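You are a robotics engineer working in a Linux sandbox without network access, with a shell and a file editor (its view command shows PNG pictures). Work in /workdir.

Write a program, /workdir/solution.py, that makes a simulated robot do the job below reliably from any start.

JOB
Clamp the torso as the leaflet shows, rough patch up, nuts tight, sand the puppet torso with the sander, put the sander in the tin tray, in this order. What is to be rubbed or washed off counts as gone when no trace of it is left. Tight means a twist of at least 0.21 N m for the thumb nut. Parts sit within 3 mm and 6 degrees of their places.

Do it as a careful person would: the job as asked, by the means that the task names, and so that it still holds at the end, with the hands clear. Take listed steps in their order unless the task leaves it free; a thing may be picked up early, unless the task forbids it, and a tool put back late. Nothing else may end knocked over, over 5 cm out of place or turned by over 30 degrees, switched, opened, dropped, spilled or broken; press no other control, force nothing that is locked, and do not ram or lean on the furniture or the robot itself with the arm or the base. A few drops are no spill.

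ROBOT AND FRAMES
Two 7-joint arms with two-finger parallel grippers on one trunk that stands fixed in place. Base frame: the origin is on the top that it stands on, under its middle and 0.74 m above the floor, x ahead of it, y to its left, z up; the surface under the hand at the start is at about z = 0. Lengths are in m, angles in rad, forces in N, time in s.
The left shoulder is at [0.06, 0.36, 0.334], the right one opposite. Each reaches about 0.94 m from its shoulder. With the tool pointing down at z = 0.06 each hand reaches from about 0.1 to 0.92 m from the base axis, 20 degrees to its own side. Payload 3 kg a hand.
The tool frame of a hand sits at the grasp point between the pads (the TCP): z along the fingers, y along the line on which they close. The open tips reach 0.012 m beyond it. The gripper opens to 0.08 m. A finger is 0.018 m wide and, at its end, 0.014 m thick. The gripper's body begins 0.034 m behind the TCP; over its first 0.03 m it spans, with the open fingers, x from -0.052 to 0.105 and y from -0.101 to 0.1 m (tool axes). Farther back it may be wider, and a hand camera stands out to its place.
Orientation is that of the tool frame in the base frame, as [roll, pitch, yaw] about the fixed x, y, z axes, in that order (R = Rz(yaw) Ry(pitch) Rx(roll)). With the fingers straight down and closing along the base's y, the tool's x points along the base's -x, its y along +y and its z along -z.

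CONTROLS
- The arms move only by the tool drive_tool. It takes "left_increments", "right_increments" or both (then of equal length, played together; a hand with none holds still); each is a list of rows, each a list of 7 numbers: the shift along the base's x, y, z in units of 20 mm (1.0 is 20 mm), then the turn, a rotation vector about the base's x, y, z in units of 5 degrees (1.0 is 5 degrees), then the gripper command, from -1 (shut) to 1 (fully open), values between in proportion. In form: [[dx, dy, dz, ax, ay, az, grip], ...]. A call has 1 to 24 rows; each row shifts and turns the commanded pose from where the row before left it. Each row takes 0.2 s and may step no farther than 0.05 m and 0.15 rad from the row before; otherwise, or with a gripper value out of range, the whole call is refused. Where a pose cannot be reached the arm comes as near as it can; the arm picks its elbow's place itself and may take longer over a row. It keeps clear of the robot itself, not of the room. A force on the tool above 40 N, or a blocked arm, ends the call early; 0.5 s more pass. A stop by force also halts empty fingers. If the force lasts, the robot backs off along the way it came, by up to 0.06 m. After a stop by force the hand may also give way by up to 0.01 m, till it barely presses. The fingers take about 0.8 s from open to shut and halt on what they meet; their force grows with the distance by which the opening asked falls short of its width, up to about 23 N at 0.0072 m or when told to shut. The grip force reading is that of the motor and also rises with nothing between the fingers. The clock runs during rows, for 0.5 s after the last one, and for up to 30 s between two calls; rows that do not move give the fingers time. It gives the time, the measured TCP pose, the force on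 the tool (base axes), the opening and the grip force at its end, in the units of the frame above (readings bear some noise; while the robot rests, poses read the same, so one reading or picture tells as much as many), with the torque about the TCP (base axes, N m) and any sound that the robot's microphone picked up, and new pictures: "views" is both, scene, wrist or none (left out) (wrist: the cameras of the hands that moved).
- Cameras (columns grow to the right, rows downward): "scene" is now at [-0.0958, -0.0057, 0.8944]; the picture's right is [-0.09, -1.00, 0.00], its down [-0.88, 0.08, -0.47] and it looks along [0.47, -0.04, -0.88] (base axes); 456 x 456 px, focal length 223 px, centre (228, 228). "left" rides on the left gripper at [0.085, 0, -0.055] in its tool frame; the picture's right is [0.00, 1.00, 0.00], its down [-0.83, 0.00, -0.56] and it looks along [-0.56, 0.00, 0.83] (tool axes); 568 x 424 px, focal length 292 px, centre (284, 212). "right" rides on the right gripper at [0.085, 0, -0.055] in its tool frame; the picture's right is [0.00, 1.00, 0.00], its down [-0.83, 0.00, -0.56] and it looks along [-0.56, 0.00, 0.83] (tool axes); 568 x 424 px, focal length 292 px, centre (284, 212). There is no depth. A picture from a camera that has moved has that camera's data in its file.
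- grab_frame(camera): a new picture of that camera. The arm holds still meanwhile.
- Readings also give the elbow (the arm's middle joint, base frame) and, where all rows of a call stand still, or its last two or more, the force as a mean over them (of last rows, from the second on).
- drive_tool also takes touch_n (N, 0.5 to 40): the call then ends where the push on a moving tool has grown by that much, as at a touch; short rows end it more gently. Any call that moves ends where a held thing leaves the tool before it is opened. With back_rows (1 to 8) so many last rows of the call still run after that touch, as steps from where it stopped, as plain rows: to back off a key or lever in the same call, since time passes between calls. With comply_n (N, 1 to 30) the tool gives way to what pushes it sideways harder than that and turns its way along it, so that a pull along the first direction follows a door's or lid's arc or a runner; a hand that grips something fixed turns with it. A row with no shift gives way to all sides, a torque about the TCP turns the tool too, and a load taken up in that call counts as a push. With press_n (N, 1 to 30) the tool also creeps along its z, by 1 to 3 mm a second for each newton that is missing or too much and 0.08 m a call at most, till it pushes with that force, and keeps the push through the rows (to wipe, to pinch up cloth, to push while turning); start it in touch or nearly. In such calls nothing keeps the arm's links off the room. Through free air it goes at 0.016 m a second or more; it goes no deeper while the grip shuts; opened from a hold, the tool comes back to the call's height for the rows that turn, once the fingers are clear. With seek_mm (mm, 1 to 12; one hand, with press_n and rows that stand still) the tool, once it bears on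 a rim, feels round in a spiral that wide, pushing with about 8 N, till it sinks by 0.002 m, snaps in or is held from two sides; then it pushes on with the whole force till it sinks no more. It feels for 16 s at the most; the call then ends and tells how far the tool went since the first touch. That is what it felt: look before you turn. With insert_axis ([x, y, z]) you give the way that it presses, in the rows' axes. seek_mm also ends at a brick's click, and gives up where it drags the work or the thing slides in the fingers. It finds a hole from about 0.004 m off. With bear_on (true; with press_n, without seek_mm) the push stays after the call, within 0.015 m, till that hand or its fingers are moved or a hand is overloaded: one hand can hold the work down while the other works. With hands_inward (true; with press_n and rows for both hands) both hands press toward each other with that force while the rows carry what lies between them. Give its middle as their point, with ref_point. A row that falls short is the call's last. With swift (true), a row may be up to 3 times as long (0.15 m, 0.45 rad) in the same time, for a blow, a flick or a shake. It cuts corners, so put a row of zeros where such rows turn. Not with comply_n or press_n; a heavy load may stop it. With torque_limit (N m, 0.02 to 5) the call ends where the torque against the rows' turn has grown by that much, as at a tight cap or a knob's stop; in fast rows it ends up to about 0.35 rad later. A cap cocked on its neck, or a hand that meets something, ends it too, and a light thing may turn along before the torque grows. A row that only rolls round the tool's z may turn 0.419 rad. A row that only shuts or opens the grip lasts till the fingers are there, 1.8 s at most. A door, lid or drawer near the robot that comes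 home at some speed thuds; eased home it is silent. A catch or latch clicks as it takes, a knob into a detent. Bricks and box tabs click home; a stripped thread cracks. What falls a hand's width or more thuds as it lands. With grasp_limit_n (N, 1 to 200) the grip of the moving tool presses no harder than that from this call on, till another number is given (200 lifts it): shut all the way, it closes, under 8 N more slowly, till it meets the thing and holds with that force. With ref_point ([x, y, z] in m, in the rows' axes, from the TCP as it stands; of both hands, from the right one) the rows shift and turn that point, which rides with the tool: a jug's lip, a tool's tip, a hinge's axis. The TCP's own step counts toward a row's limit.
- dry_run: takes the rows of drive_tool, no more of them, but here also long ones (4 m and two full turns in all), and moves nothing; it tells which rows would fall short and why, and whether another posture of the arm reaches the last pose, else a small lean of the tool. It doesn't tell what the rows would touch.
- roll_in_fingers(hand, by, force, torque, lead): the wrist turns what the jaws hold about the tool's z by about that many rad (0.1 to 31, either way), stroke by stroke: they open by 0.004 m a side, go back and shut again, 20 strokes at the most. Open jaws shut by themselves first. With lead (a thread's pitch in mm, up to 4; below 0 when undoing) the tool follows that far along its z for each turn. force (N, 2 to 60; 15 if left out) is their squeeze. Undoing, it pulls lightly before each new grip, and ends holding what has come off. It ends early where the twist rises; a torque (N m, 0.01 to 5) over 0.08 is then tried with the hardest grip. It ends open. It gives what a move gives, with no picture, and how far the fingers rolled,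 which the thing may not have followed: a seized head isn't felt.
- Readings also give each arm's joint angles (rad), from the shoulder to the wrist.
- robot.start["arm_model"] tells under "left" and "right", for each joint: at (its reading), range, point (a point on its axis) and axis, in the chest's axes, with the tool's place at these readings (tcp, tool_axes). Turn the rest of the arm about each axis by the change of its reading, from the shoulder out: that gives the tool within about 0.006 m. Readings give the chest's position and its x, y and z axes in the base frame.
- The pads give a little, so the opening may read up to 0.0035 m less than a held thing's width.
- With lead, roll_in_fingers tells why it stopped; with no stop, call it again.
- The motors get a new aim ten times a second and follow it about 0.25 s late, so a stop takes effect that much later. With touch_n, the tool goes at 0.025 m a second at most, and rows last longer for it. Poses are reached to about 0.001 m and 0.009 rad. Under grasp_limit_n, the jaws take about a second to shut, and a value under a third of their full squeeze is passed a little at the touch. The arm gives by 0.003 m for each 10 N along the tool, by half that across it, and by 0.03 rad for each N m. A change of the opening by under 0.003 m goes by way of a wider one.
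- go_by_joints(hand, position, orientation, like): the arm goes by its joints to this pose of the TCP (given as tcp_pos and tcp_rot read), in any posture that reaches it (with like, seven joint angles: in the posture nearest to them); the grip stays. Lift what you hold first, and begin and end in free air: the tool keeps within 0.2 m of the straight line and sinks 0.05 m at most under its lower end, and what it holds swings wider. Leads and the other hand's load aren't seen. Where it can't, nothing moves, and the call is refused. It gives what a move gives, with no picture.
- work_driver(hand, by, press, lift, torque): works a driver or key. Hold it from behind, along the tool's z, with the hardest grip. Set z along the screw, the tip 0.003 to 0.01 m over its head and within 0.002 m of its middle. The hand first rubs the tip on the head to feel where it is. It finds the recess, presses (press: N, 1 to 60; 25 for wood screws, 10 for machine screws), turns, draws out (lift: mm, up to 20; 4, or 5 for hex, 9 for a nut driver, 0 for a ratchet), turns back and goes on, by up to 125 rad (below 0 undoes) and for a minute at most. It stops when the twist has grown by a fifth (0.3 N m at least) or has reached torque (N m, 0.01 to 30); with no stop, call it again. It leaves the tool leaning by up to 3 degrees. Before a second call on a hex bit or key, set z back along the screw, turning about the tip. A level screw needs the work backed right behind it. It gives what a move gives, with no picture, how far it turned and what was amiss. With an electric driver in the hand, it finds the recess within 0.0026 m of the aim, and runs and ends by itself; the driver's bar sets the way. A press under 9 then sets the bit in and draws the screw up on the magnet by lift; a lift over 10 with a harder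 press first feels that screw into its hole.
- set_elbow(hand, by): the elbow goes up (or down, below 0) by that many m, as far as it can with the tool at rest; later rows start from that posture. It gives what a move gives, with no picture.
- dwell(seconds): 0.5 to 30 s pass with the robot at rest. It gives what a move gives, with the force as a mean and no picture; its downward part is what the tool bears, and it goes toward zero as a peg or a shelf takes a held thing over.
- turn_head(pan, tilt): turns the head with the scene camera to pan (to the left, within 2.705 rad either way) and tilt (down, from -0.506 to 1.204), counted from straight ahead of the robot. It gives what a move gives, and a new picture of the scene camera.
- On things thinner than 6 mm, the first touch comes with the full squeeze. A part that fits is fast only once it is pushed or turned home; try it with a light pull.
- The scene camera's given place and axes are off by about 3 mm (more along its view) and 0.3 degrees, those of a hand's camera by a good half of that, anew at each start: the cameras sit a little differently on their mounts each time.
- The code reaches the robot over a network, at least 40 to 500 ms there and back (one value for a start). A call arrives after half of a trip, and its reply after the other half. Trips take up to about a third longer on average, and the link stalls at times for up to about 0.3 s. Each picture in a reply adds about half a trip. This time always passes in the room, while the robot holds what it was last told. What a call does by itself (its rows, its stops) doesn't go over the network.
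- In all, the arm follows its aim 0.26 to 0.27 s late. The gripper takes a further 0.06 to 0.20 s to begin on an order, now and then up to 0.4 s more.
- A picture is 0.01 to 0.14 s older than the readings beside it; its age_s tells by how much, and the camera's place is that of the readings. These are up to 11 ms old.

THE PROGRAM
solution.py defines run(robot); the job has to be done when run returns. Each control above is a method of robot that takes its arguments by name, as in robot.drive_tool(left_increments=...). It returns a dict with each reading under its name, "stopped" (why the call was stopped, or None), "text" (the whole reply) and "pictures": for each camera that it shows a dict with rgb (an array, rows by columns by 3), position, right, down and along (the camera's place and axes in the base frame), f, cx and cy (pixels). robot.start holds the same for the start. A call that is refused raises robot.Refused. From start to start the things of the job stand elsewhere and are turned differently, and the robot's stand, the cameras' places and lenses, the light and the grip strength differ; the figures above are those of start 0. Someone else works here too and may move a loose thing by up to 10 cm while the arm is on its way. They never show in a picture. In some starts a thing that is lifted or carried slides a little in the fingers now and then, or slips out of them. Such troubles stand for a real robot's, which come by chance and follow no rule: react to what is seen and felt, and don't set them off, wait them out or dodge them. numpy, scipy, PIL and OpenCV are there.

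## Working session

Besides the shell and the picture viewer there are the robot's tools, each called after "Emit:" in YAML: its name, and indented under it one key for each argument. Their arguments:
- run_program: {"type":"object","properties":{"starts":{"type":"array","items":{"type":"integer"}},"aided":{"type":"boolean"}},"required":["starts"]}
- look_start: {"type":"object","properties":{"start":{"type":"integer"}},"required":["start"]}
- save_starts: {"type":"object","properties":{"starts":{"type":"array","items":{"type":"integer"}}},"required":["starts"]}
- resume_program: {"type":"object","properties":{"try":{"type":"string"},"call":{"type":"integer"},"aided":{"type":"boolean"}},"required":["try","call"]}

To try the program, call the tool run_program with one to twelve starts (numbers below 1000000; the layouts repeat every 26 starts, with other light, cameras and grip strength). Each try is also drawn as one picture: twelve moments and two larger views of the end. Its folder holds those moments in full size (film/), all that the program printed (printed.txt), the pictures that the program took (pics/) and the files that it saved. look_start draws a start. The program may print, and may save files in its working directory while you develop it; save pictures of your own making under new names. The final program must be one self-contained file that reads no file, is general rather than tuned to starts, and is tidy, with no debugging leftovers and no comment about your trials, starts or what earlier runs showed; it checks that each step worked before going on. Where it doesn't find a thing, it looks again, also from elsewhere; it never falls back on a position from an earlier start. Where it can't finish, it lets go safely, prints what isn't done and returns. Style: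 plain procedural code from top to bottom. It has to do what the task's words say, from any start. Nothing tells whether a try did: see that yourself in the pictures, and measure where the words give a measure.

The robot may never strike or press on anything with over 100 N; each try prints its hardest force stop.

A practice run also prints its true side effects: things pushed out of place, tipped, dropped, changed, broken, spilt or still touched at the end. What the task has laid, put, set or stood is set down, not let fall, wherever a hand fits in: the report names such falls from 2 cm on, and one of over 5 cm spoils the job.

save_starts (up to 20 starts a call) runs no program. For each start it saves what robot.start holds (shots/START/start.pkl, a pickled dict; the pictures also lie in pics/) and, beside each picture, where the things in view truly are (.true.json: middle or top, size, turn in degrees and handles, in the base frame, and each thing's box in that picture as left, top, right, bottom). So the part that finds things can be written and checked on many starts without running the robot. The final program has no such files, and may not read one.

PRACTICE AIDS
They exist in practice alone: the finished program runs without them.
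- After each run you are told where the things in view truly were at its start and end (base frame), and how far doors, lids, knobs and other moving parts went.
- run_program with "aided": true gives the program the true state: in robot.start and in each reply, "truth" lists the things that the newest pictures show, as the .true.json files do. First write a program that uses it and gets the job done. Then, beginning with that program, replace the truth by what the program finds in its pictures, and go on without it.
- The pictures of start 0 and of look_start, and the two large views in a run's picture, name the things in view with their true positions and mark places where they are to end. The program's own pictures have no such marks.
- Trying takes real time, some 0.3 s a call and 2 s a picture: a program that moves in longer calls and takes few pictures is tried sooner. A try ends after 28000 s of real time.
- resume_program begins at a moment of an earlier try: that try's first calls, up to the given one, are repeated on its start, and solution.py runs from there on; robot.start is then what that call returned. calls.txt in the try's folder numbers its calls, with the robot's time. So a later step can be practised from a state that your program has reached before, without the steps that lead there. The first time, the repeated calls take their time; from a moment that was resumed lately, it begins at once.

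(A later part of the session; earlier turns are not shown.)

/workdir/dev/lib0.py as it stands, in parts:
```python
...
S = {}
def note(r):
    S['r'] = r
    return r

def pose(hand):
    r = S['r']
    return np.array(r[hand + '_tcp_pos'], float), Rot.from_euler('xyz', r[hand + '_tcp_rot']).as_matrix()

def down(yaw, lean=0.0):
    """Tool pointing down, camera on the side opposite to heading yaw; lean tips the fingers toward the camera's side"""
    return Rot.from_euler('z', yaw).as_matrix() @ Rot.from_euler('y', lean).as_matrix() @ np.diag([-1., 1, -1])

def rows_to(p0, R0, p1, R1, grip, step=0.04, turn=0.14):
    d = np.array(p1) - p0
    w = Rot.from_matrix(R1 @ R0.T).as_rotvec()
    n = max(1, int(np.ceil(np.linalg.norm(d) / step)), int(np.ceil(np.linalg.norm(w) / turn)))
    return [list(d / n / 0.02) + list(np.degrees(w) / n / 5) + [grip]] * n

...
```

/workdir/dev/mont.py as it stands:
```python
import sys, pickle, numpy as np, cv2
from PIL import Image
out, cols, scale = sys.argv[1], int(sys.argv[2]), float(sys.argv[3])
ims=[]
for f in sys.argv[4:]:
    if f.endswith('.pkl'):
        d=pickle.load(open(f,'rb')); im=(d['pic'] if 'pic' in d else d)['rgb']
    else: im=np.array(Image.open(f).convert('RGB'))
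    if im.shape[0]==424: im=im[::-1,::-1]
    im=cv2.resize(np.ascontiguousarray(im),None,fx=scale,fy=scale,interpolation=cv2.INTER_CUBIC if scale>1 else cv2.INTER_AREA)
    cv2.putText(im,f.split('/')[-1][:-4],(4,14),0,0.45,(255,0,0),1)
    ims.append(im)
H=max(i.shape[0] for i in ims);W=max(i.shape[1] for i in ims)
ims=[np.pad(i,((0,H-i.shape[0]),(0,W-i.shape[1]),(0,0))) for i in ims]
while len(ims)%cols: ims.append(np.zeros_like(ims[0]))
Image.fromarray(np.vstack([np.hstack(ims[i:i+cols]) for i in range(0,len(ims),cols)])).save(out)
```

View /workdir/v/a.png

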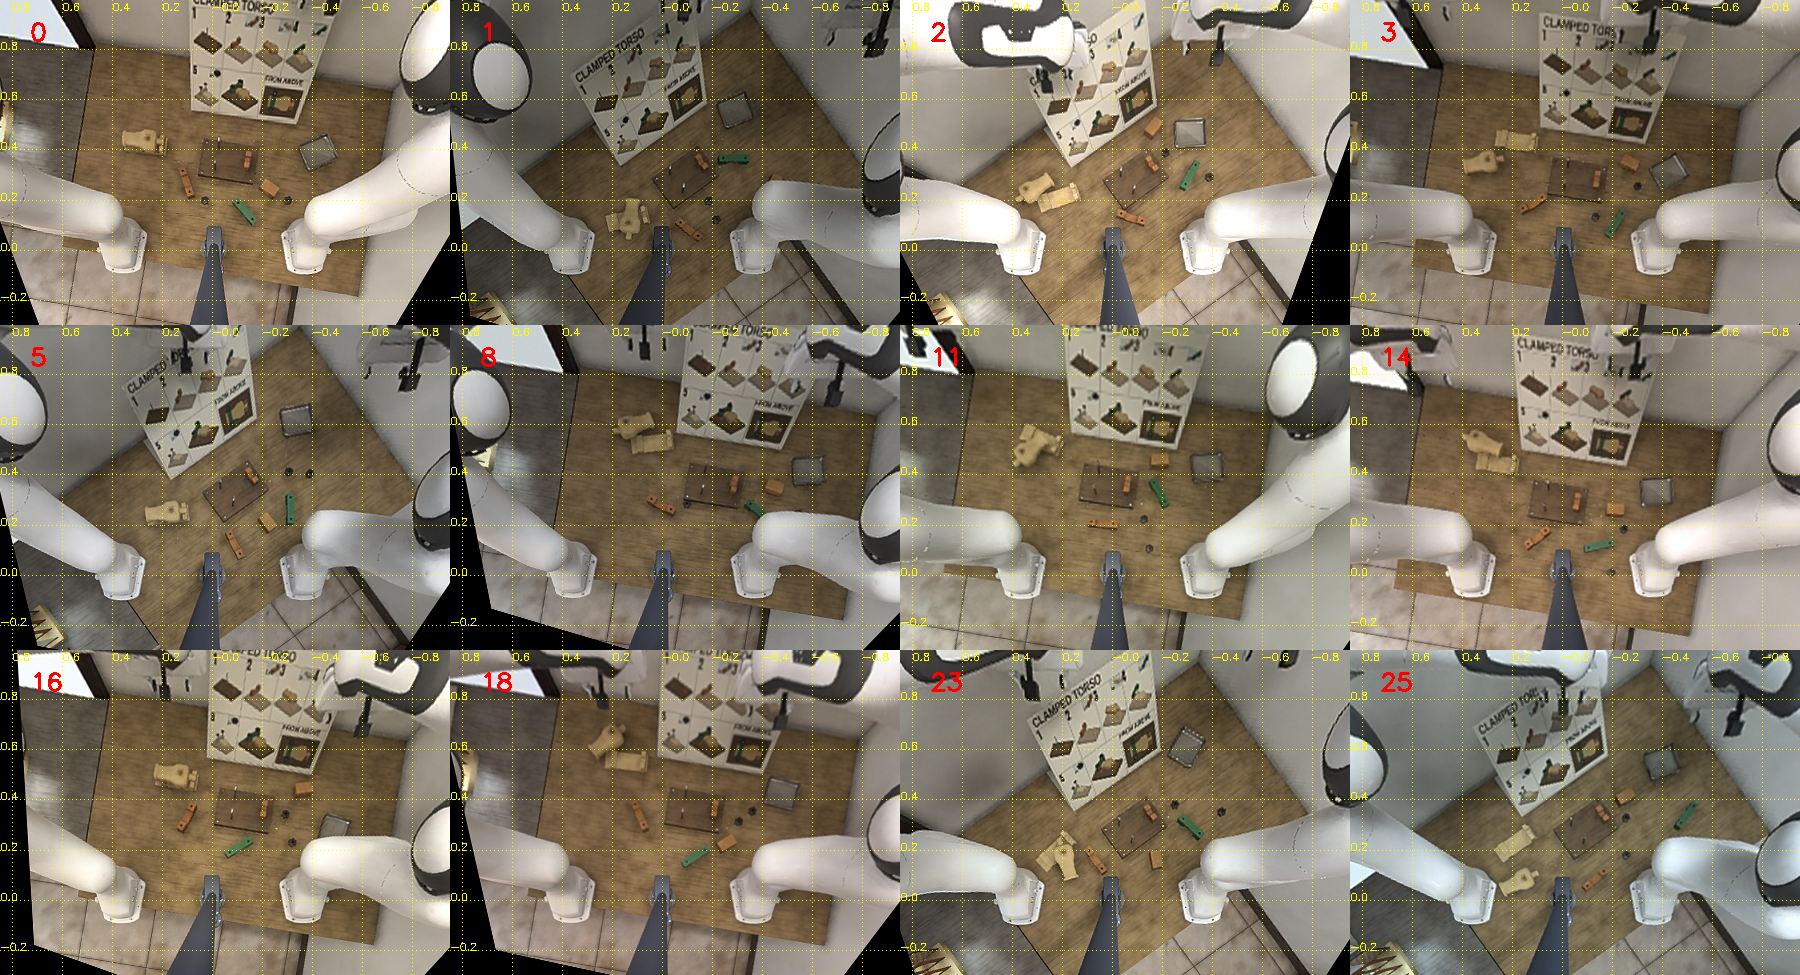

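```bash
cd /workdir; cat > dev/ex3.py <<'E'
def show(tag, r, cmd, hand='left'):
    note(r); p,R=pose(hand)
    print(tag, np.round((p-cmd[0])*1000,1), np.round(Rot.from_matrix(R@cmd[1].T).as_rotvec()*1000,1), r[hand+'_joint angles'], r['time_s'], r['stopped'])
def run(robot):
    note(robot.start)
    rng=np.random.default_rng(0)
    cmd=list(pose('left'))
    for k in range(9):
        p=np.array([0.35,0.05,0.15])+rng.uniform(-0.05,0.05,3); R=down(rng.uniform(-0.6,0.6))
        rows=rows_to(cmd[0],cmd[1],p,R,1)
        cmd=[p,R]
        if k%3==1: rows=rows+[[1e-3,0,0,0,0,0,1],[-1e-3,0,0,0,0,0,1]]*2
        if k%3==2: rows=rows+[[0,0,0,0,0,0,1]]*4
        r=robot.drive_tool(left_increments=[[float(x) for x in q] for q in rows]); show('move%d'%(k%3), r, cmd)
        r=robot.drive_tool(left_increments=[[1e-3,0,0,0,0,0,1],[-1e-3,0,0,0,0,0,1]]*2); show('  tiny', r, cmd)
    for k in range(8):
        cmd[0]=cmd[0]+[0.0003,0.0002,0]; cmd[1]=Rot.from_rotvec([0,0,0.002]).as_matrix()@cmd[1]
        r=robot.go_by_joints(hand='left', position=list(cmd[0]), orientation=list(Rot.from_matrix(cmd[1]).as_euler('xyz')), like=S['r']['left_joint angles']); show('gbj', r, cmd)
    for k in range(4):
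        cmd[0]=cmd[0]+[0,0,-0.004]
        r=robot.drive_tool(left_increments=[[0,0,-0.2,0,0,0,1]], touch_n=3); show('  down', r, cmd)
    for k in range(3):
        cmd[0]=cmd[0]+[0.0,0.0,-0.005]
        r=robot.go_by_joints(hand='left', position=list(cmd[0]), orientation=list(Rot.from_matrix(cmd[1]).as_euler('xyz')), like=S['r']['left_joint angles']); show('gbj', r, cmd)
    for k in range(5):
        p=np.array([0.35,0.05,0.15])+rng.uniform(-0.05,0.05,3); R=down(rng.uniform(-0.6,0.6)); cmd=[p,R]
        r=robot.go_by_joints(hand='left', position=list(cmd[0]), orientation=list(Rot.from_matrix(cmd[1]).as_euler('xyz')), like=S['r']['left_joint angles']); show('gbj far', r, cmd)
        r=robot.dwell(seconds=0.5); show('  dwell', r, cmd)
E
cat dev/lib0.py dev/ex3.py > solution.py
```

```text
(no output)
```

Emit:
run_program:
  starts: [0]
  aided: true

```text
start 0: the program ran to its end; ended at 57 s after 43 calls; force stops 0; side effects: none; picture: runs/006_start0/film.png
truly, at the start (base frame, m): waist cradle middle [0.262, 0.109, 0.017], turned -71.0 degrees; puppet torso middle [0.419, 0.271, 0.031], turned -96.0 degrees; clamp bar middle [0.151, -0.12, 0.013], turned 132.0 degrees; thumb nut middle [0.195, 0.037, 0.009], turned -43.0 degrees; thumb nut middle [0.197, -0.289, 0.009], turned 11.0 degrees; sander middle [0.24, -0.214, 0.016], turned 145.0 degrees; jig tray top [0.386, -0.406, 0.004], turned -67.0 degrees; leaflet middle [0.623, -0.128, 0.133], turned -98.0 degrees; tin tray middle [0.386, -0.406, 0.009], turned -67.0 degrees; torso rest middle [0.419, 0.272, 0.014], turned -96.0 degrees
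truly, at the end (base frame, m): waist cradle middle [0.262, 0.109, 0.017], turned -71.0 degrees; puppet torso middle [0.419, 0.271, 0.031], turned -96.0 degrees; clamp bar middle [0.151, -0.12, 0.013], turned 132.0 degrees; thumb nut middle [0.195, 0.037, 0.009], turned -43.0 degrees; thumb nut middle [0.197, -0.289, 0.009], turned 11.0 degrees; sander middle [0.24, -0.214, 0.016], turned 145.0 degrees; jig tray top [0.386, -0.406, 0.004], turned -67.0 degrees; leaflet middle [0.623, -0.128, 0.133], turned -98.0 degrees; torso rest middle [0.419, 0.272, 0.014], turned -96.0 degrees; tin tray middle [0.386, -0.406, 0.009], turned -67.0 degrees
496, 0.56] 33.8 None
gbj [ 0.1 -0.5  0.1] [ 1.6 -0.4 -2.9] [0.578, -0.136, 0.286, 2.775, 0.079, 0.499, 0.564] 34.7 None
gbj [-0.2 -0.6 -0. ] [2.  1.6 4.1] [0.578, -0.134, 0.288, 2.775, 0.079, 0.499, 0.572] 35.4 None
gbj [0.1 0.1 0.1] [-0.1  2.1  2.1] [0.576, -0.134, 0.286, 2.775, 0.079, 0.499, 0.569] 36.2 None
gbj [-0.5 -0.4  0.1] [2.  1.6 0.1] [0.576, -0.134, 0.286, 2.775, 0.079, 0.499, 0.571] 37.0 None
gbj [ 0.3  0.1 -0.2] [-0.1  2.1 -3.9] [0.574, -0.134, 0.284, 2.775, 0.079, 0.499, 0.567] 37.8 None
gbj [-0.  -0.1 -0.3] [ 2.   1.6 -3.9] [0.574, -0.134, 0.284, 2.775, 0.079, 0.499, 0.567] 38.5 None
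gbj [-0.3 -0.3 -0.3] [ 1.6 -0.3  3.1] [0.574, -0.134, 0.284, 2.775, 0.079, 0.499, 0.576] 39.3 None
gbj [-0.6 -0.5 -0.3] [2.  1.6 1.1] [0.574, -0.134, 0.284, 2.775, 0.079, 0.499, 0.576] 40.1 None
  down [0.6 0.5 0.8] [ 2.   1.6 -0.9] [0.571, -0.124, 0.284, 2.775, 0.073, 0.489, 0.576] 40.9 None
  down [0.6 0.4 0.6] [-0.4  0.1 -0.9] [0.567, -0.11, 0.286, 2.775, 0.066, 0.473, 0.579] 41.7 None
  down [ 0.7  0.4 -0.1] [2.  1.6 1.1] [0.565, -0.094, 0.286, 2.777, 0.059, 0.457, 0.585] 42.5 None
  down [0.6 0.1 0.9] [2.  1.6 1.1] [0.564, -0.084, 0.288, 2.777, 0.054, 0.447, 0.59] 43.2 None
gbj [-0.  -0.5 -0.3] [2.  1.6 1.1] [0.562, -0.063, 0.29, 2.777, 0.042, 0.426, 0.6] 44.0 None
gbj [-0.  -0.2 -0. ] [ 1.6 -0.3  1.1] [0.559, -0.047, 0.29, 2.779, 0.033, 0.41, 0.607] 44.9 None
gbj [ 0.1 -0.2 -0.3] [2.  1.6 1.1] [0.557, -0.028, 0.29, 2.777, 0.021, 0.393, 0.616] 45.7 None
gbj far [-0.1 -0.7 -0. ] [-0.9 -1.9 -5.9] [0.691, -0.215, 0.068, 2.719, 0.023, 0.634, 0.564] 46.8 None
  dwell [-0.1 -0.8 -0.1] [ 1.2 -2.2 -3.9] [0.689, -0.213, 0.07, 2.719, 0.021, 0.634, 0.565] 47.9 None
gbj far [ 0.1 -0.9 -0.1] [ 1.2 -2.3  2.9] [0.714, 0.002, 0.122, 2.587, -0.005, 0.553, 0.648] 49.2 None
  dwell [ 0.1 -0.4  0.1] [-1.  -1.8  2.9] [0.714, 0.0, 0.122, 2.588, -0.003, 0.552, 0.646] 50.2 None
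gbj far [0.  0.1 0.3] [-1.3 -2.2  3.8] [0.675, -0.023, 0.098, 2.766, 0.005, 0.394, 0.918] 51.5 None
  dwell [ 0.  -0.1  0.4] [-1.3 -2.2  0.8] [0.675, -0.021, 0.098, 2.765, 0.003, 0.396, 0.918] 52.6 None
gbj far [-0.3  0.  -0. ] [-1.  -1.8  2.2] [0.967, -0.248, -0.14, 2.803, -0.063, 0.583, 0.574] 53.8 None
  dwell [-0.1 -0.1 -0.1] [ 0.4 -0.1  4.2] [0.967, -0.246, -0.138, 2.803, -0.061, 0.585, 0.576] 54.9 None
gbj far [-0.  -0.1  0.4] [ 1.5 -0.7 -2.9] [0.838, 0.161, -0.012, 2.461, 0.0, 0.522, 0.405] 56.3 None
  dwell [-0.  -0.2 -0.1] [ 0.2 -3.4 -0.9] [0.838, 0.161, -0.012, 2.461, 0.0, 0.517, 0.407] 57.4 None
```

```bash
cd /workdir; cat runs/006*/printed.txt | cut -c1-200 | head -32
```

```text
move0 [ 1.8 -2.4  0.7] [-0.2  2.5  0.6] [0.463, 0.188, 0.344, 2.552, -0.154, 0.419, 0.363] 3.3 None
  tiny [ 1.6 -2.   1. ] [-3.   2.   2.6] [0.461, 0.187, 0.346, 2.553, -0.147, 0.415, 0.358] 4.7 None
move1 [ 0.1 -0.3 -0.1] [-1.  -2.4 -0.8] [0.419, -0.065, 0.283, 2.663, 0.035, 0.538, 0.948] 7.4 None
  tiny [ 0.2 -0.3 -0.1] [-1.  -2.4 -0.8] [0.419, -0.065, 0.283, 2.663, 0.035, 0.538, 0.948] 8.8 None
move2 [-0.5  0.7  0.1] [-0.5  3.9  1.1] [0.517, -0.185, 0.23, 2.723, 0.079, 0.604, 0.084] 11.6 None
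  tiny [-0.5  0.7  0.1] [-0.5  3.9  1.1] [0.517, -0.185, 0.23, 2.723, 0.079, 0.604, 0.084] 13.1 None
move0 [1.7 0.3 0.1] [ 0.5 -0.2 -1.4] [0.527, 0.073, 0.298, 2.449, -0.038, 0.623, 0.464] 14.5 None
  tiny [1.6 0.5 0. ] [ 0.5 -0.2 -1.4] [0.527, 0.073, 0.298, 2.449, -0.038, 0.625, 0.464] 15.9 None
move1 [0.3 1.4 3.5] [ 0.4 -0.  -4.8] [0.496, 0.082, 0.248, 2.58, -0.042, 0.483, 0.682] 17.9 None
  tiny [0.3 1.4 3.5] [ 0.4 -0.  -4.8] [0.496, 0.082, 0.248, 2.58, -0.042, 0.483, 0.682] 19.2 None
move2 [-0.2  1.7  2.8] [-0.9  1.9 -4. ] [0.609, -0.082, 0.358, 2.649, 0.056, 0.571, 1.091] 22.0 None
  tiny [-0.1  1.7  2.8] [-0.9  1.9 -4. ] [0.609, -0.082, 0.358, 2.648, 0.056, 0.571, 1.091] 23.4 None
move0 [-1.2  0.2  2.4] [-1.7  3.7 -2.4] [0.518, -0.115, 0.305, 2.574, 0.061, 0.677, 1.347] 24.6 None
  tiny [-0.3 -0.1  2.1] [-2.4  0.8 -6.4] [0.517, -0.112, 0.305, 2.573, 0.058, 0.675, 1.347] 26.7 None
move1 [ 1.3 -1.   1. ] [ 1.6 -0.2  0.7] [0.522, -0.063, 0.244, 2.628, 0.026, 0.574, 0.611] 29.3 None
  tiny [ 1.3 -1.   1. ] [ 1.6 -0.2  0.7] [0.522, -0.063, 0.244, 2.628, 0.026, 0.574, 0.611] 30.6 None
move2 [ 1.3  0.8 -0.9] [ 2.   1.6 -0.9] [0.576, -0.131, 0.284, 2.775, 0.077, 0.496, 0.56] 32.4 None
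  tiny [ 1.3  0.8 -0.9] [ 2.   1.6 -0.9] [0.576, -0.133, 0.284, 2.775, 0.077, 0.496, 0.56] 33.8 None
gbj [ 0.1 -0.5  0.1] [ 1.6 -0.4 -2.9] [0.578, -0.136, 0.286, 2.775, 0.079, 0.499, 0.564] 34.7 None
gbj [-0.2 -0.6 -0. ] [2.  1.6 4.1] [0.578, -0.134, 0.288, 2.775, 0.079, 0.499, 0.572] 35.4 None
gbj [0.1 0.1 0.1] [-0.1  2.1  2.1] [0.576, -0.134, 0.286, 2.775, 0.079, 0.499, 0.569] 36.2 None
gbj [-0.5 -0.4  0.1] [2.  1.6 0.1] [0.576, -0.134, 0.286, 2.775, 0.079, 0.499, 0.571] 37.0 None
gbj [ 0.3  0.1 -0.2] [-0.1  2.1 -3.9] [0.574, -0.134, 0.284, 2.775, 0.079, 0.499, 0.567] 37.8 None
gbj [-0.  -0.1 -0.3] [ 2.   1.6 -3.9] [0.574, -0.134, 0.284, 2.775, 0.079, 0.499, 0.567] 38.5 None
gbj [-0.3 -0.3 -0.3] [ 1.6 -0.3  3.1] [0.574, -0.134, 0.284, 2.775, 0.079, 0.499, 0.576] 39.3 None
gbj [-0.6 -0.5 -0.3] [2.  1.6 1.1] [0.574, -0.134, 0.284, 2.775, 0.079, 0.499, 0.576] 40.1 None
  down [0.6 0.5 0.8] [ 2.   1.6 -0.9] [0.571, -0.124, 0.284, 2.775, 0.073, 0.489, 0.576] 40.9 None
  down [0.6 0.4 0.6] [-0.4  0.1 -0.9] [0.567, -0.11, 0.286, 2.775, 0.066, 0.473, 0.579] 41.7 None
  down [ 0.7  0.4 -0.1] [2.  1.6 1.1] [0.565, -0.094, 0.286, 2.777, 0.059, 0.457, 0.585] 42.5 None
  down [0.6 0.1 0.9] [2.  1.6 1.1] [0.564, -0.084, 0.288, 2.777, 0.054, 0.447, 0.59] 43.2 None
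gbj [-0.  -0.5 -0.3] [2.  1.6 1.1] [0.562, -0.063, 0.29, 2.777, 0.042, 0.426, 0.6] 44.0 None
gbj [-0.  -0.2 -0. ] [ 1.6 -0.3  1.1] [0.559, -0.047, 0.29, 2.779, 0.033, 0.41, 0.607] 44.9 None
```

```bash
cd /workdir; cat > dev/p00_head.py <<'E'
"""Clamp the puppet torso in its jig, sand its rough patch and put the sander in the tin tray."""
import cv2
import numpy as np
from scipy import ndimage
from scipy.spatial import cKDTree
from scipy.spatial.transform import Rotation

HANDS = ('left', 'right')
UP = np.array([0.0, 0.0, 1.0])
state = {}


class Trouble(Exception):
    """A step could not be finished."""


# ---------------------------------------------------------------- poses (4 x 4 matrices)

def pose(position=(0, 0, 0), turn=(0, 0, 0)):
    T = np.eye(4)
    T[:3, :3] = Rotation.from_rotvec(turn).as_matrix()
    T[:3, 3] = position
    return T


def flat_pose(x, y, z, yaw):
    return pose((x, y, z), (0, 0, yaw))


def inverse(T):
    return np.linalg.inv(T)


def apply(T, points):
    return np.asarray(points) @ T[:3, :3].T + T[:3, 3]


def raised(T, height):
    return pose((0, 0, height)) @ T


def yaw_of(T):
    return np.arctan2(T[1, 0], T[0, 0])


def turn_of(T):
    return Rotation.from_matrix(T[:3, :3]).as_rotvec()


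def gap_between(A, B):
    """Distance and angle between two poses."""
    return np.linalg.norm(A[:3, 3] - B[:3, 3]), np.linalg.norm(turn_of(inverse(A) @ B))


def unit(v):
    return v / np.maximum(np.linalg.norm(v, axis=-1, keepdims=True), 1e-12)


def tool_down(position, yaw, lean=0.0):
    """Fingers down, the hand camera facing along yaw; a lean turns the camera further down."""
    return flat_pose(*position, yaw) @ pose(turn=(0, np.pi + lean, 0))
E
cat > dev/p10_kin.py <<'E'


# ---------------------------------------------------------------- the arms and the room

HAND_BALLS = np.array([[0, 0.075, -0.062, 0.035], [0, -0.075, -0.062, 0.035], [0, 0, -0.085, 0.05],
                       [0.085, 0, -0.065, 0.03], [0, 0.045, -0.01, 0.015], [0, -0.045, -0.01, 0.015],
                       [0, 0, -0.15, 0.055], [0, 0, -0.25, 0.055]])


def arm_frames(hand, q):
    """Joint points, joint axes and tool poses for a batch of joint angles."""
    model = state['arm_model'][hand]
    q = np.atleast_2d(q)
    R = np.tile(np.eye(3), (len(q), 1, 1))
    t = np.tile(np.array(state['reading']['chest position'], float), (len(q), 1))
    points, axes = [], []
    for j in range(7):
        point, axis = np.array(model['point'][j]), unit(np.array(model['axis'][j]))
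        points.append(R @ point + t)
        axes.append(R @ axis)
        K = np.cross(np.eye(3), axis)
        angle = (q[:, j] - model['at'][j])[:, None, None]
        R = R @ (np.eye(3) + np.sin(angle) * K + (1 - np.cos(angle)) * (K @ K))
        t = points[-1] - R @ point
    tool = np.tile(np.eye(4), (len(q), 1, 1))
    tool[:, :3, :3] = R @ np.array(model['tool_axes']).T
    tool[:, :3, 3] = R @ np.array(model['tcp']) + t
    return np.stack(points, 1), np.stack(axes, 1), tool


def arm_balls(hand, q):
    """Balls that cover the arm (from the shoulder out) and the hand: centres and radii."""
    points, _, tool = arm_frames(hand, q)
    shoulder, upper, elbow, wrist = points[:, 1], points[:, 2], points[:, 3], points[:, 4]
    links = [shoulder - 0.24 * UP, shoulder - 0.12 * UP, shoulder, (2 * shoulder + upper) / 3, (shoulder + 2 * upper) / 3,
             elbow, (3 * elbow + wrist) / 4, (elbow + wrist) / 2, (elbow + 3 * wrist) / 4, wrist]
    hand_centres = np.einsum('nij,kj->nki', tool[:, :3, :3], HAND_BALLS[:, :3]) + tool[:, None, :3, 3]
    radii = np.r_[0.085, 0.07, 0.1, 0.08, 0.075, 0.1, 0.085, 0.075, 0.07, 0.085, HAND_BALLS[:, 3]]
    return np.concatenate([np.stack(links, 1), hand_centres], 1), radii


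def other(hand):
    return HANDS[hand == 'left']


def joints(hand):
    return np.array(state['reading'][hand + '_joint angles'], float)


def clearances(hand, q):
    """Room left, for each posture, to the walls and the leaflet and to the rest of the robot."""
    centres, radii = arm_balls(hand, q)
    moving, r = centres[:, 3:], radii[3:]
    room = np.full(len(centres), 1.0)
    for point, normal in state['walls']:
        room = np.minimum(room, ((moving - point) @ normal - r).min(1))
    if state['leaflet'] is not None:
        local = apply(inverse(state['leaflet']), moving)
        outside = np.maximum(np.abs(local[..., 0]) - 0.21, local[..., 2] - 0.27)
        in_front = -0.81 * local[..., 1] + 0.59 * local[..., 2]
        room = np.minimum(room, (np.maximum(outside, in_front) - r).min(1))
    others, other_radii = arm_balls(other(hand), joints(other(hand)))
    mast = np.linspace([0.02, 0, 0.03], [-0.17, 0, 0.9], 14)
    fixed, fixed_radii = np.vstack([others[0], mast]), np.r_[other_radii, np.full(len(mast), 0.045)]
    body = (np.linalg.norm(moving[:, :, None] - fixed, axis=-1) - r[:, None] - fixed_radii).min((1, 2))
    own = np.linalg.norm(centres[:, 9:, None] - centres[:, None, :4], axis=-1) - radii[9:, None] - radii[:4]
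    return room, np.minimum(body, own.min((1, 2)))


def solve_joints(hand, targets, seeds):
    """Joint angles near the seeds for the tool poses, and whether each pose is reached."""
    low, high = np.array(state['arm_model'][hand]['range']).T
    q = np.clip(seeds, low, high)
    for _ in range(30):
        points, axes, tool = arm_frames(hand, q)
        turn = Rotation.from_matrix(targets[:, :3, :3] @ tool[:, :3, :3].transpose(0, 2, 1)).as_rotvec()
        error = np.hstack([targets[:, :3, 3] - tool[:, :3, 3], 0.3 * turn])
        size = np.linalg.norm(error, axis=1)
        if size.max() < 2e-4:
            break
        J = np.concatenate([np.cross(axes, tool[:, None, :3, 3] - points), 0.3 * axes], 2)
        J *= np.clip(np.minimum(q - low, high - q) / 0.15, 0.2, 1)[:, :, None]
        error *= np.minimum(1, 0.15 / np.maximum(size, 1e-9))[:, None]
        step = J @ np.linalg.solve(J.transpose(0, 2, 1) @ J + 2e-4 * np.eye(6), error[:, :, None])
        q = np.clip(q + step[:, :, 0] * np.clip(np.minimum(q - low, high - q) / 0.15, 0.2, 1), low, high)
    return q, size < 1.5e-3


def posture_cost(hand, q):
    """Low for roomy postures with the elbow up; infinite for those that don't fit."""
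    low, high = np.array(state['arm_model'][hand]['range']).T
    spare = np.minimum(q - low, high - q)
    room, body = clearances(hand, q)
    elbow_height = arm_frames(hand, q)[0][:, 3, 2]
    cost = (np.maximum(0, 1 - spare / 0.3) ** 2).sum(1) * 3 + np.maximum(0, 1 - room / 0.06) ** 2 * 4
    cost += np.maximum(0, 1 - body / 0.07) ** 2 * 4 + 0.15 * q[:, 2] ** 2 + 0.1 * q[:, 4] ** 2
    cost += 6 * np.maximum(0, 0.5 - elbow_height)
    return np.where((spare.min(1) < 0.03) | (room < 0.008) | (body < 0.005), np.inf, cost)


def postures(hand, targets):
    """For each tool pose a few postures and their costs."""
    targets = np.array(targets).reshape(-1, 4, 4)
    model = state['arm_model'][hand]
    way = -np.sign(model['axis'][0][2] * -1)
    reach = targets[:, :2, 3] - np.array(model['point'][0][:2])
    bearing = np.arctan2(reach[:, 1], reach[:, 0]) * way
    seeds = []
    for swivel in (-1.0, -0.5, 0.0, 0.5, 1.0):
        for roll in (-2.4, -0.8, 0.8):
            seeds.append(np.tile([-swivel, 0.1, swivel, 2.3, 0, 0.8, roll], (len(targets), 1)))
            seeds[-1][:, 0] += bearing
    seeds = np.stack(seeds + [np.tile(joints(hand), (len(targets), 1))], 1)
    q, reached = solve_joints(hand, np.repeat(targets, seeds.shape[1], 0), seeds.reshape(-1, 7))
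    cost = np.where(reached, posture_cost(hand, q), np.inf)
    return q.reshape(seeds.shape), cost.reshape(seeds.shape[:2])
E
cat > dev/t_kin.py <<'E'
import pickle,time
d=pickle.load(open('shots/0/start.pkl','rb'))
state.update(arm_model=d['arm_model'],reading=d,walls=[],leaflet=None)
np.set_printoptions(precision=3,suppress=True,linewidth=150)
print(arm_frames('left',[0.569, -0.136, 0.422, 2.602, 0.091, 0.663, -0.223])[2][0], Rotation.from_euler('xyz',[3.14, 0.003, 2.0]).as_matrix())
print(arm_frames('right',[-0.244, -1.304, 1.6, 3.033, 1.571, 1.302, -1.096])[2][0], clearances('right',np.array([[-0.244, -1.304, 1.6, 3.033, 1.571, 1.302, -1.096]])))
print(tool_down((0,0,0),0,0.3))
for h in HANDS:
  for p in [(0.197,-0.289,0.01),(0.004,-0.192,0.01),(0.06,0.172,0.02),(0.35,-0.05,0.1),(0.259,-0.434,0.01),(0.41,-0.57,0.03)]:
    t=time.time()
    q,c=postures(h,[tool_down(p,y) for y in np.arange(-3,5)*np.pi/4])
    print(h,p,c.min(1),round(time.time()-t,2), q[c.min(1).argmin(),c[c.min(1).argmin()].argmin()])
E
cat dev/p00_head.py dev/p10_kin.py dev/t_kin.py > /tmp/t.py; python3 /tmp/t.py
```

```text
[[-0.419  0.908  0.001  0.3  ]
 [ 0.908  0.419 -0.003  0.   ]
 [-0.003  0.    -1.     0.199]
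 [ 0.     0.     0.     1.   ]] [[-0.416  0.909  0.003]
 [ 0.909  0.416 -0.002]
 [-0.003  0.002 -1.   ]]
[[-0.57  -0.822  0.     0.249]
 [-0.822  0.57   0.001 -0.184]
 [-0.001  0.    -1.     0.106]
 [ 0.     0.     0.     1.   ]] (array([1.]), array([0.029]))
[[-0.955  0.    -0.296  0.   ]
 [ 0.     1.     0.     0.   ]
 [ 0.296  0.    -0.955  0.   ]
 [ 0.     0.     0.     1.   ]]
left (0.197, -0.289, 0.01) [2.46  inf  inf  inf  inf  inf  inf 2.46] 0.16 [ 1.346  0.832  0.018  1.705 -0.024  0.605 -0.979]
left (0.004, -0.192, 0.01) [  inf 2.277 2.477   inf   inf   inf   inf   inf] 0.09 [ 1.007  0.761  0.604  2.092 -0.849  0.549  0.669]
left (0.06, 0.172, 0.02) [  inf   inf 4.925   inf   inf   inf 6.047   inf] 0.08 [ 1.011  0.289  0.181  2.903 -2.3    0.068 -3.583]
left (0.35, -0.05, 0.1) [0.    0.    0.    0.    0.001 0.16  0.    0.   ] 0.07 [ 0.964  0.288 -0.008  2.391  0.005  0.463  0.952]
left (0.259, -0.434, 0.01) [inf inf inf inf inf inf inf inf] 0.07 [ 1.411  1.532 -0.363  0.392  0.384  1.241 -1.089]
left (0.41, -0.57, 0.03) [inf inf inf inf inf inf inf inf] 0.07 [ 1.23   0.868 -0.026  1.471  0.028  1.043 -1.154]
right (0.197, -0.289, 0.01) [4.374   inf   inf   inf   inf   inf   inf 4.532] 0.08 [-0.156  0.332  0.253  2.938 -2.535  0.143 -1.304]
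right (0.004, -0.192, 0.01) [  inf 2.627   inf   inf   inf   inf   inf   inf] 0.07 [ 2.58   0.34  -0.283  2.91   2.369  0.134  1.51 ]
right (0.06, 0.172, 0.02) [1.718   inf 1.747   inf 1.72  1.539 1.704   inf] 0.07 [ 0.878  0.694  0.614  2.183 -0.842  0.516  0.576]
right (0.35, -0.05, 0.1) [0.    0.251 0.    0.    0.    0.    0.    0.   ] 0.06 [ 0.82   0.13  -0.001  2.648  0.     0.364  0.819]
right (0.259, -0.434, 0.01) [  inf 2.468   inf   inf   inf   inf 1.136   inf] 0.07 [ 0.314  0.35  -0.275  2.863  2.139  0.111  1.841]
right (0.41, -0.57, 0.03) [0.001 0.    0.    0.    0.    0.    0.    0.048] 0.06 [-0.528  0.338 -0.008  2.657  0.018  0.147  1.017]
```

```bash
cd /workdir; cat > dev/p20_move.py <<'E'


# ---------------------------------------------------------------- moving

SAFE_HEIGHT = 0.125


def keep(reading):
    state['reading'] = reading
    return reading


def tool_pose(hand):
    T = pose(state['reading'][hand + '_tcp_pos'])
    T[:3, :3] = Rotation.from_euler('xyz', state['reading'][hand + '_tcp_rot']).as_matrix()
    return T


def finger_gap(hand):
    return state['reading'][hand + '_finger_gap']


def grip_for(opening):
    return float(np.clip(opening / 0.04 - 1, -1, 1))


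def drive(robot, hand, rows, **options):
    """Plays rows of (shift, turn) in m and rad with the hand's present grip."""
    rows = [[*(np.asarray(shift) / 0.02), *(np.degrees(turn) / 5), state['grip'][hand]] for shift, turn in rows]
    return keep(robot.drive_tool(**{hand + '_increments': np.array(rows).tolist()}, **options))


def slide(robot, hand, target, step=0.02, **options):
    """Moves the tool in a straight line. Returns why it stopped early, or None."""
    start = tool_pose(hand)
    shift, turn = target[:3, 3] - start[:3, 3], turn_of(target @ inverse(start))
    count = int(max(1, np.ceil(np.linalg.norm(shift) / step), np.ceil(np.linalg.norm(turn) / 0.12)))
    for first in range(0, count, 24):
        stopped = drive(robot, hand, [(shift / count, turn / count)] * min(24, count - first), **options)['stopped']
        if stopped:
            return stopped
    return None


def set_grip(robot, hand, opening, force=200):
    state['grip'][hand] = grip_for(opening)
    return drive(robot, hand, [(np.zeros(3), np.zeros(3))] * 2, grasp_limit_n=force)


def go(robot, hand, target, q=None):
    """One move by the joints, which also is the most exact way to make a small correction."""
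    like = joints(hand) if q is None else q
    try:
        reading = keep(robot.go_by_joints(hand=hand, position=target[:3, 3].tolist(), like=like.tolist(),
                                          orientation=Rotation.from_matrix(target[:3, :3]).as_euler('xyz').tolist()))
    except robot.Refused as refusal:
        print('DBG refused', refusal)
        return False
    if reading['stopped']:
        print('DBG go stopped', reading['stopped'])
    return not reading['stopped']


def way_is_free(hand, start, end):
    """Whether the straight way in joint space stays clear of everything and near the tool's straight line."""
    q = np.linspace(start, end, 5 + int(np.abs(end - start).max() / 0.1))
    tool = arm_frames(hand, q)[2]
    room, body = clearances(hand, q)
    corners = np.vstack([[[0, 0.055, 0.012], [0, -0.055, 0.012], [0.11, 0, -0.04], [0, 0.1, -0.03], [0, -0.1, -0.03]],
                         state['load'][hand]])
    points = np.einsum('nij,kj->nki', tool[:, :3, :3], corners) + tool[:, None, :3, 3]
    lowest = points[:, :, 2].min(1)
    for point, normal in state['walls']:
        room = np.minimum(room, ((points - point) @ normal).min(1))
    tcp = tool[:, :3, 3]
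    astray = np.linalg.norm(tcp[:, None] - np.linspace(tcp[0], tcp[-1], 20), axis=-1).min(1).max()
    return (room.min() >= min(0.02, room[0], room[-1]) - 0.003 and body.min() >= min(0.02, body[0], body[-1]) - 0.003
            and lowest.min() >= min(SAFE_HEIGHT, lowest[0], lowest[-1]) - 0.006
            and astray < 0.18 and tcp[:, 2].min() > min(tcp[0, 2], tcp[-1, 2]) - 0.04)


def plan_way(hand, end):
    """Postures to pass on the way to the posture end, or None."""
    start = joints(hand)
    if way_is_free(hand, start, end):
        return [end]
    low, high = np.array(state['arm_model'][hand]['range']).T
    random = np.random.default_rng(0)
    ends = arm_frames(hand, np.array([start, end]))[2]
    lifted = [solve_joints(hand, np.array([raised(T, h) for h in (0.06, 0.14, 0.25)]), np.tile(q, (3, 1)))[0]
              for T, q in zip(ends, (start, end))]
    between = start + (end - start) * random.uniform(-0.1, 1.1, (150, 7)) + random.normal(0, 0.25, (150, 7))
    between[:, [1, 3]] -= random.uniform(0, 0.4, (150, 2))
    nodes = np.clip(np.vstack(lifted + [between]), low + 0.1, high - 0.1)
    fits = (posture_cost(hand, nodes) < 3) & (arm_frames(hand, nodes)[2][:, 2, 2] < 0.2)
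    nodes = np.vstack([start, nodes[fits], end])
    lengths = np.linalg.norm((nodes[:, None] - nodes) * [2, 2, 1.5, 1.5, 0.7, 0.7, 0.4], axis=-1) + 0.5
    checked = set()
    for _ in range(400):
        before = shortest_path(lengths, indices=0, return_predecessors=True)[1]
        path = [len(nodes) - 1]
        while before[path[0]] >= 0:
            path.insert(0, before[path[0]])
        if path[0] != 0:
            return None
        for a, b in zip(path, path[1:]):
            if (a, b) not in checked and not way_is_free(hand, nodes[a], nodes[b]):
                lengths[a, b] = lengths[b, a] = np.inf
                break
            checked.add((a, b))
        else:
            return list(nodes[path[1:]])
    return None


def best_postures(hand, target, count=4):
    q, cost = postures(hand, target)
    q, cost = q[0], cost[0] + 0.15 * np.abs(q[0] - joints(hand)).sum(1)
    return [q[i] for i in np.argsort(cost)[:count] if np.isfinite(cost[i])]


def travel(robot, hand, target, q=None):
    """Takes the tool through free air to the target. Returns whether it got there."""
    for end in ([] if q is None else [q]) + best_postures(hand, target):
        way = plan_way(hand, end)
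        if way is None:
            continue
        if all(go(robot, hand, arm_frames(hand, via)[2][0], via) for via in way[:-1]) and go(robot, hand, target, end):
            return True
    return False


def park(robot, hand):
    """Folds the arm up high, turned as far outward as the walls allow."""
    q = np.tile([0, -0.3, 0, 1.35, 0, 2.09, 0], (15, 1))
    q[:, 0] = np.linspace(-0.6, 1.3, 15)
    spare = np.minimum(*clearances(hand, q))
    roomy = np.flatnonzero(spare > min(0.06, spare.max() - 0.01))
    for end in q[roomy[:3]]:
        if np.abs(end - joints(hand)).max() < 0.2 or travel(robot, hand, arm_frames(hand, end)[2][0], end):
            return
    raise Trouble(f'the {hand} arm found no way to its resting place')


CAMERA_IN_TOOL = np.array([[0, -0.828, -0.561, 0.085], [1, 0, 0, 0], [0, -0.561, 0.828, -0.055], [0, 0, 0, 1]])


def viewing_pose(point, distance, yaw, lean):
    """The tool pose at which its camera has the point ahead, a little clear of the fingers."""
    T = tool_down((0, 0, 0), yaw, lean)
    return pose(point - apply(T @ CAMERA_IN_TOOL, distance * unit(np.array([0, -0.12, 1])))) @ T
E
sed -i 's/^from scipy.spatial import cKDTree/from scipy.sparse.csgraph import shortest_path\nfrom scipy.spatial import cKDTree/' dev/p00_head.py
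cat > dev/ex4.py <<'E'
import pickle, time
def snap(robot, cam, name):
    r = robot.grab_frame(camera=cam)
    pickle.dump({'pic': r['pictures'][cam], 'truth': r.get('truth'), 'r': {k: v for k, v in state['reading'].items() if k not in ('pictures','text')}, 'hand':cam}, open(f'{name}.pkl', 'wb'))
    return r
def things(r):
    t=r['truth']
    return t['things'] if isinstance(t,dict) else t
def run(robot):
    state.update(arm_model=robot.start['arm_model'],reading=robot.start,walls=[],leaflet=None,grip={'left':1,'right':1},load={h:np.zeros((0,3)) for h in HANDS})
    L=[t for t in things(robot.start) if t['name']=='leaflet'][0]
    F=flat_pose(L['centre'][0],L['centre'][1],0,np.radians(L['yaw']))@pose((0,-0.0965,0))
    state['leaflet']=F
    state['walls']=[(apply(F,(0,0.195,0)),-F[:3,1]),(apply(F,(0.52,0,0)),-F[:3,0])]
    for h in HANDS: park(robot,h)
    r=snap(robot,'scene','scene')
    T=things(r)
    jig=apply(F,(0,-0.18,0.03))
    print([ (t['name'],t.get('centre')) for t in T])
    def look(hand,p,d,yaw,lean,name):
        ys=yaw+np.array([0,0.4,-0.4,0.8,-0.8,1.2,-1.2,1.6,-1.6,2,-2,2.6,-2.6,3.14])
        ts=[viewing_pose(np.array(p),d,y,lean) for y in ys]
        q,c=postures(hand,ts); c=c.min(1)+0.5*np.abs(ys-yaw)
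        if not np.isfinite(c.min()): print('cannot',name); return
        t=time.time()
        ok=travel(robot,hand,ts[c.argmin()])
        print(name,hand,ok,round(c.min(),2),joints(hand),round(time.time()-t,1),state['reading']['time_s'])
        snap(robot,hand,name)
    plan={'left':[],'right':[]}
    for k,t in enumerate(T):
        if t['name'] in ('leaflet','jig tray','torso rest'): continue
        cs={h:postures(h,[tool_down(np.array(t['centre'])+[0,0,0.01],y) for y in np.arange(8)*np.pi/4])[1].min(1).clip(0,10).mean() for h in HANDS}
        plan[min(cs,key=cs.get)].append((k,t))
    fy=yaw_of(F)+np.pi/2
    for h in HANDS:
        look(h,jig,0.3,fy,0.3,'jigA_'+h)
        look(h,jig,0.24,fy+(0.9 if h=='right' else -0.9),0.2,'jigB_'+h)
        for k,t in plan[h]:
            n=t['name'].split()[-1]+str(k)
            if 'torso' in n:
                look(h,t['centre'],0.24,np.radians(t['yaw']),0.35,n+'a')
                look(h,t['centre'],0.22,np.radians(t['yaw']+90),0.0,n+'b')
            else:
                look(h,t['centre'],0.22,fy,0.3,n)
        park(robot,h)
E
cat dev/p00_head.py dev/p10_kin.py dev/p20_move.py dev/ex4.py > solution.py
```

```text
(no output)
```

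Emit:
run_program:
  starts: [1,3]
  aided: true

```text
start 1: the program ran to its end; ended at 49 s after 27 calls; force stops 0; side effects: none; picture: runs/007_start1/film.png
truly, at the start (base frame, m): waist cradle middle [0.078, -0.103, 0.017], turned 142.0 degrees; puppet torso middle [0.116, 0.12, 0.03], turned 175.0 degrees; clamp bar middle [0.354, -0.278, 0.013], turned 0.0 degrees; thumb nut middle [0.193, -0.181, 0.009], turned 114.0 degrees; thumb nut middle [0.119, -0.211, 0.009], turned 118.0 degrees; sander middle [0.255, -0.432, 0.016], turned -114.0 degrees; jig tray top [0.548, -0.288, 0.004], turned -68.0 degrees; leaflet middle [0.534, 0.05, 0.133], turned -54.0 degrees; tin tray middle [0.548, -0.288, 0.009], turned -68.0 degrees
truly, at the end (base frame, m): waist cradle middle [0.078, -0.103, 0.017], turned 142.0 degrees; puppet torso middle [0.116, 0.12, 0.03], turned 175.0 degrees; clamp bar middle [0.354, -0.278, 0.013], turned 0.0 degrees; thumb nut middle [0.193, -0.181, 0.009], turned 114.0 degrees; thumb nut middle [0.119, -0.211, 0.009], turned 118.0 degrees; sander middle [0.255, -0.432, 0.016], turned -114.0 degrees; jig tray top [0.548, -0.288, 0.004], turned -68.0 degrees
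[('waist cradle', [0.078, -0.103, 0.017]), ('puppet torso', [0.116, 0.12, 0.03]), ('clamp bar', [0.354, -0.278, 0.013]), ('thumb nut', [0.193, -0.181, 0.009]), ('thumb nut', [0.119, -0.211, 0.009]), ('jig tray', None)]
jigA_left left True 0.02 [0.885 0.065 0.101 2.234 0.393 0.869 1.361] 3.2 10.0
jigB_left left True 0.0 [0.88  0.239 0.162 2.128 0.126 0.929 0.682] 1.9 12.1
cradle0 left True 1.0 [1.04  0.127 0.365 2.419 0.36  0.738 0.948] 2.1 14.7
bar2 left True 0.01 [0.946 0.654 0.12  1.616 0.3   0.871 1.473] 2.5 18.1
nut3 left True 0.03 [1.011 0.269 0.236 2.279 0.443 0.555 1.487] 2.2 20.3
nut4 left True 0.84 [1.066 0.353 0.304 2.142 0.314 0.682 1.332] 2.0 22.5
jigA_right right True 0.0 [ 0.773 -0.264 -0.017  2.548  0.038  1.157  0.112] 3.5 28.8
jigB_right right True 0.0 [ 0.799 -0.248  0.04   2.73  -0.159  0.824 -0.574] 1.6 30.9
torso1a right True 1.4 [ 1.143 -0.021  0.209  2.546  0.637  0.567  1.449] 3.8 34.8
torso1b right True 0.4 [ 0.801  0.141  0.648  2.396 -0.147  0.634 -3.061] 6.1 42.1

start 3: the program ran to its end; ended at 41 s after 26 calls; force stops 0; side effects: none; picture: runs/007_start3/film.png
truly, at the start (base frame, m): waist cradle middle [0.183, 0.121, 0.017], turned 30.0 degrees; puppet torso middle [0.342, 0.308, 0.023], turned -79.0 degrees; clamp bar middle [0.108, -0.203, 0.013], turned -123.0 degrees; sander middle [0.342, -0.258, 0.016], turned -27.0 degrees; jig tray top [0.31, -0.416, 0.004], turned -60.0 degrees; leaflet middle [0.554, -0.13, 0.133], turned -99.0 degrees; torso rest middle [0.435, 0.186, 0.014], turned -99.0 degrees
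truly, at the end (base frame, m): waist cradle middle [0.183, 0.121, 0.017], turned 30.0 degrees; puppet torso middle [0.342, 0.308, 0.023], turned -79.0 degrees; clamp bar middle [0.108, -0.203, 0.013], turned -123.0 degrees; thumb nut middle [0.255, -0.291, 0.009], turned 59.0 degrees; sander middle [0.342, -0.258, 0.016], turned -27.0 degrees; jig tray top [0.31, -0.416, 0.004], turned -60.0 degrees
[('waist cradle', [0.183, 0.121, 0.017]), ('puppet torso', [0.342, 0.308, 0.023]), ('clamp bar', [0.108, -0.203, 0.013]), ('sander', [0.342, -0.258, 0.016]), ('jig tray', None)]
jigA_left left True 0.01 [0.92  0.082 0.103 2.169 0.243 1.098 0.731] 6.4 12.2
jigB_left left True 0.0 [ 0.934  0.171  0.176  2.211 -0.023  0.956  0.07 ] 1.7 14.3
bar2 left True 0.96 [1.145 0.316 0.243 2.18  0.365 0.675 1.332] 2.2 17.2
sander3 left True 0.01 [0.932 0.763 0.162 1.384 0.134 1.19  0.841] 2.1 19.6
jigA_right right True 0.01 [ 7.590e-01 -3.600e-01 -2.000e-03  2.660e+00  2.760e-01  1.044e+00
  7.500e-01] 3.0 28.2
jigB_right right True 0.0 [ 0.848 -0.225  0.033  2.698  0.044  0.867  0.103] 1.5 30.2
cradle0 right True 0.02 [0.981 0.182 0.223 2.342 0.379 0.724 1.061] 2.2 32.6
torso1a right True 0.22 [1.019 0.585 0.077 1.688 0.405 0.744 1.778] 1.6 34.8
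torso1b right True 0.0 [ 1.101  0.702  0.113  1.484 -0.091  0.958  1.042] 1.9 36.9
```

```bash
cd /workdir; python3 dev/mont.py v/a.png 4 0.8 runs/007_start1/{scene,jigA_left,jigB_right,torso1a,torso1b,cradle0}.pkl runs/007_start3/{scene,jigA_left,jigB_right,torso1a,torso1b,sander3}.pkl
```

```text
(no output)
```

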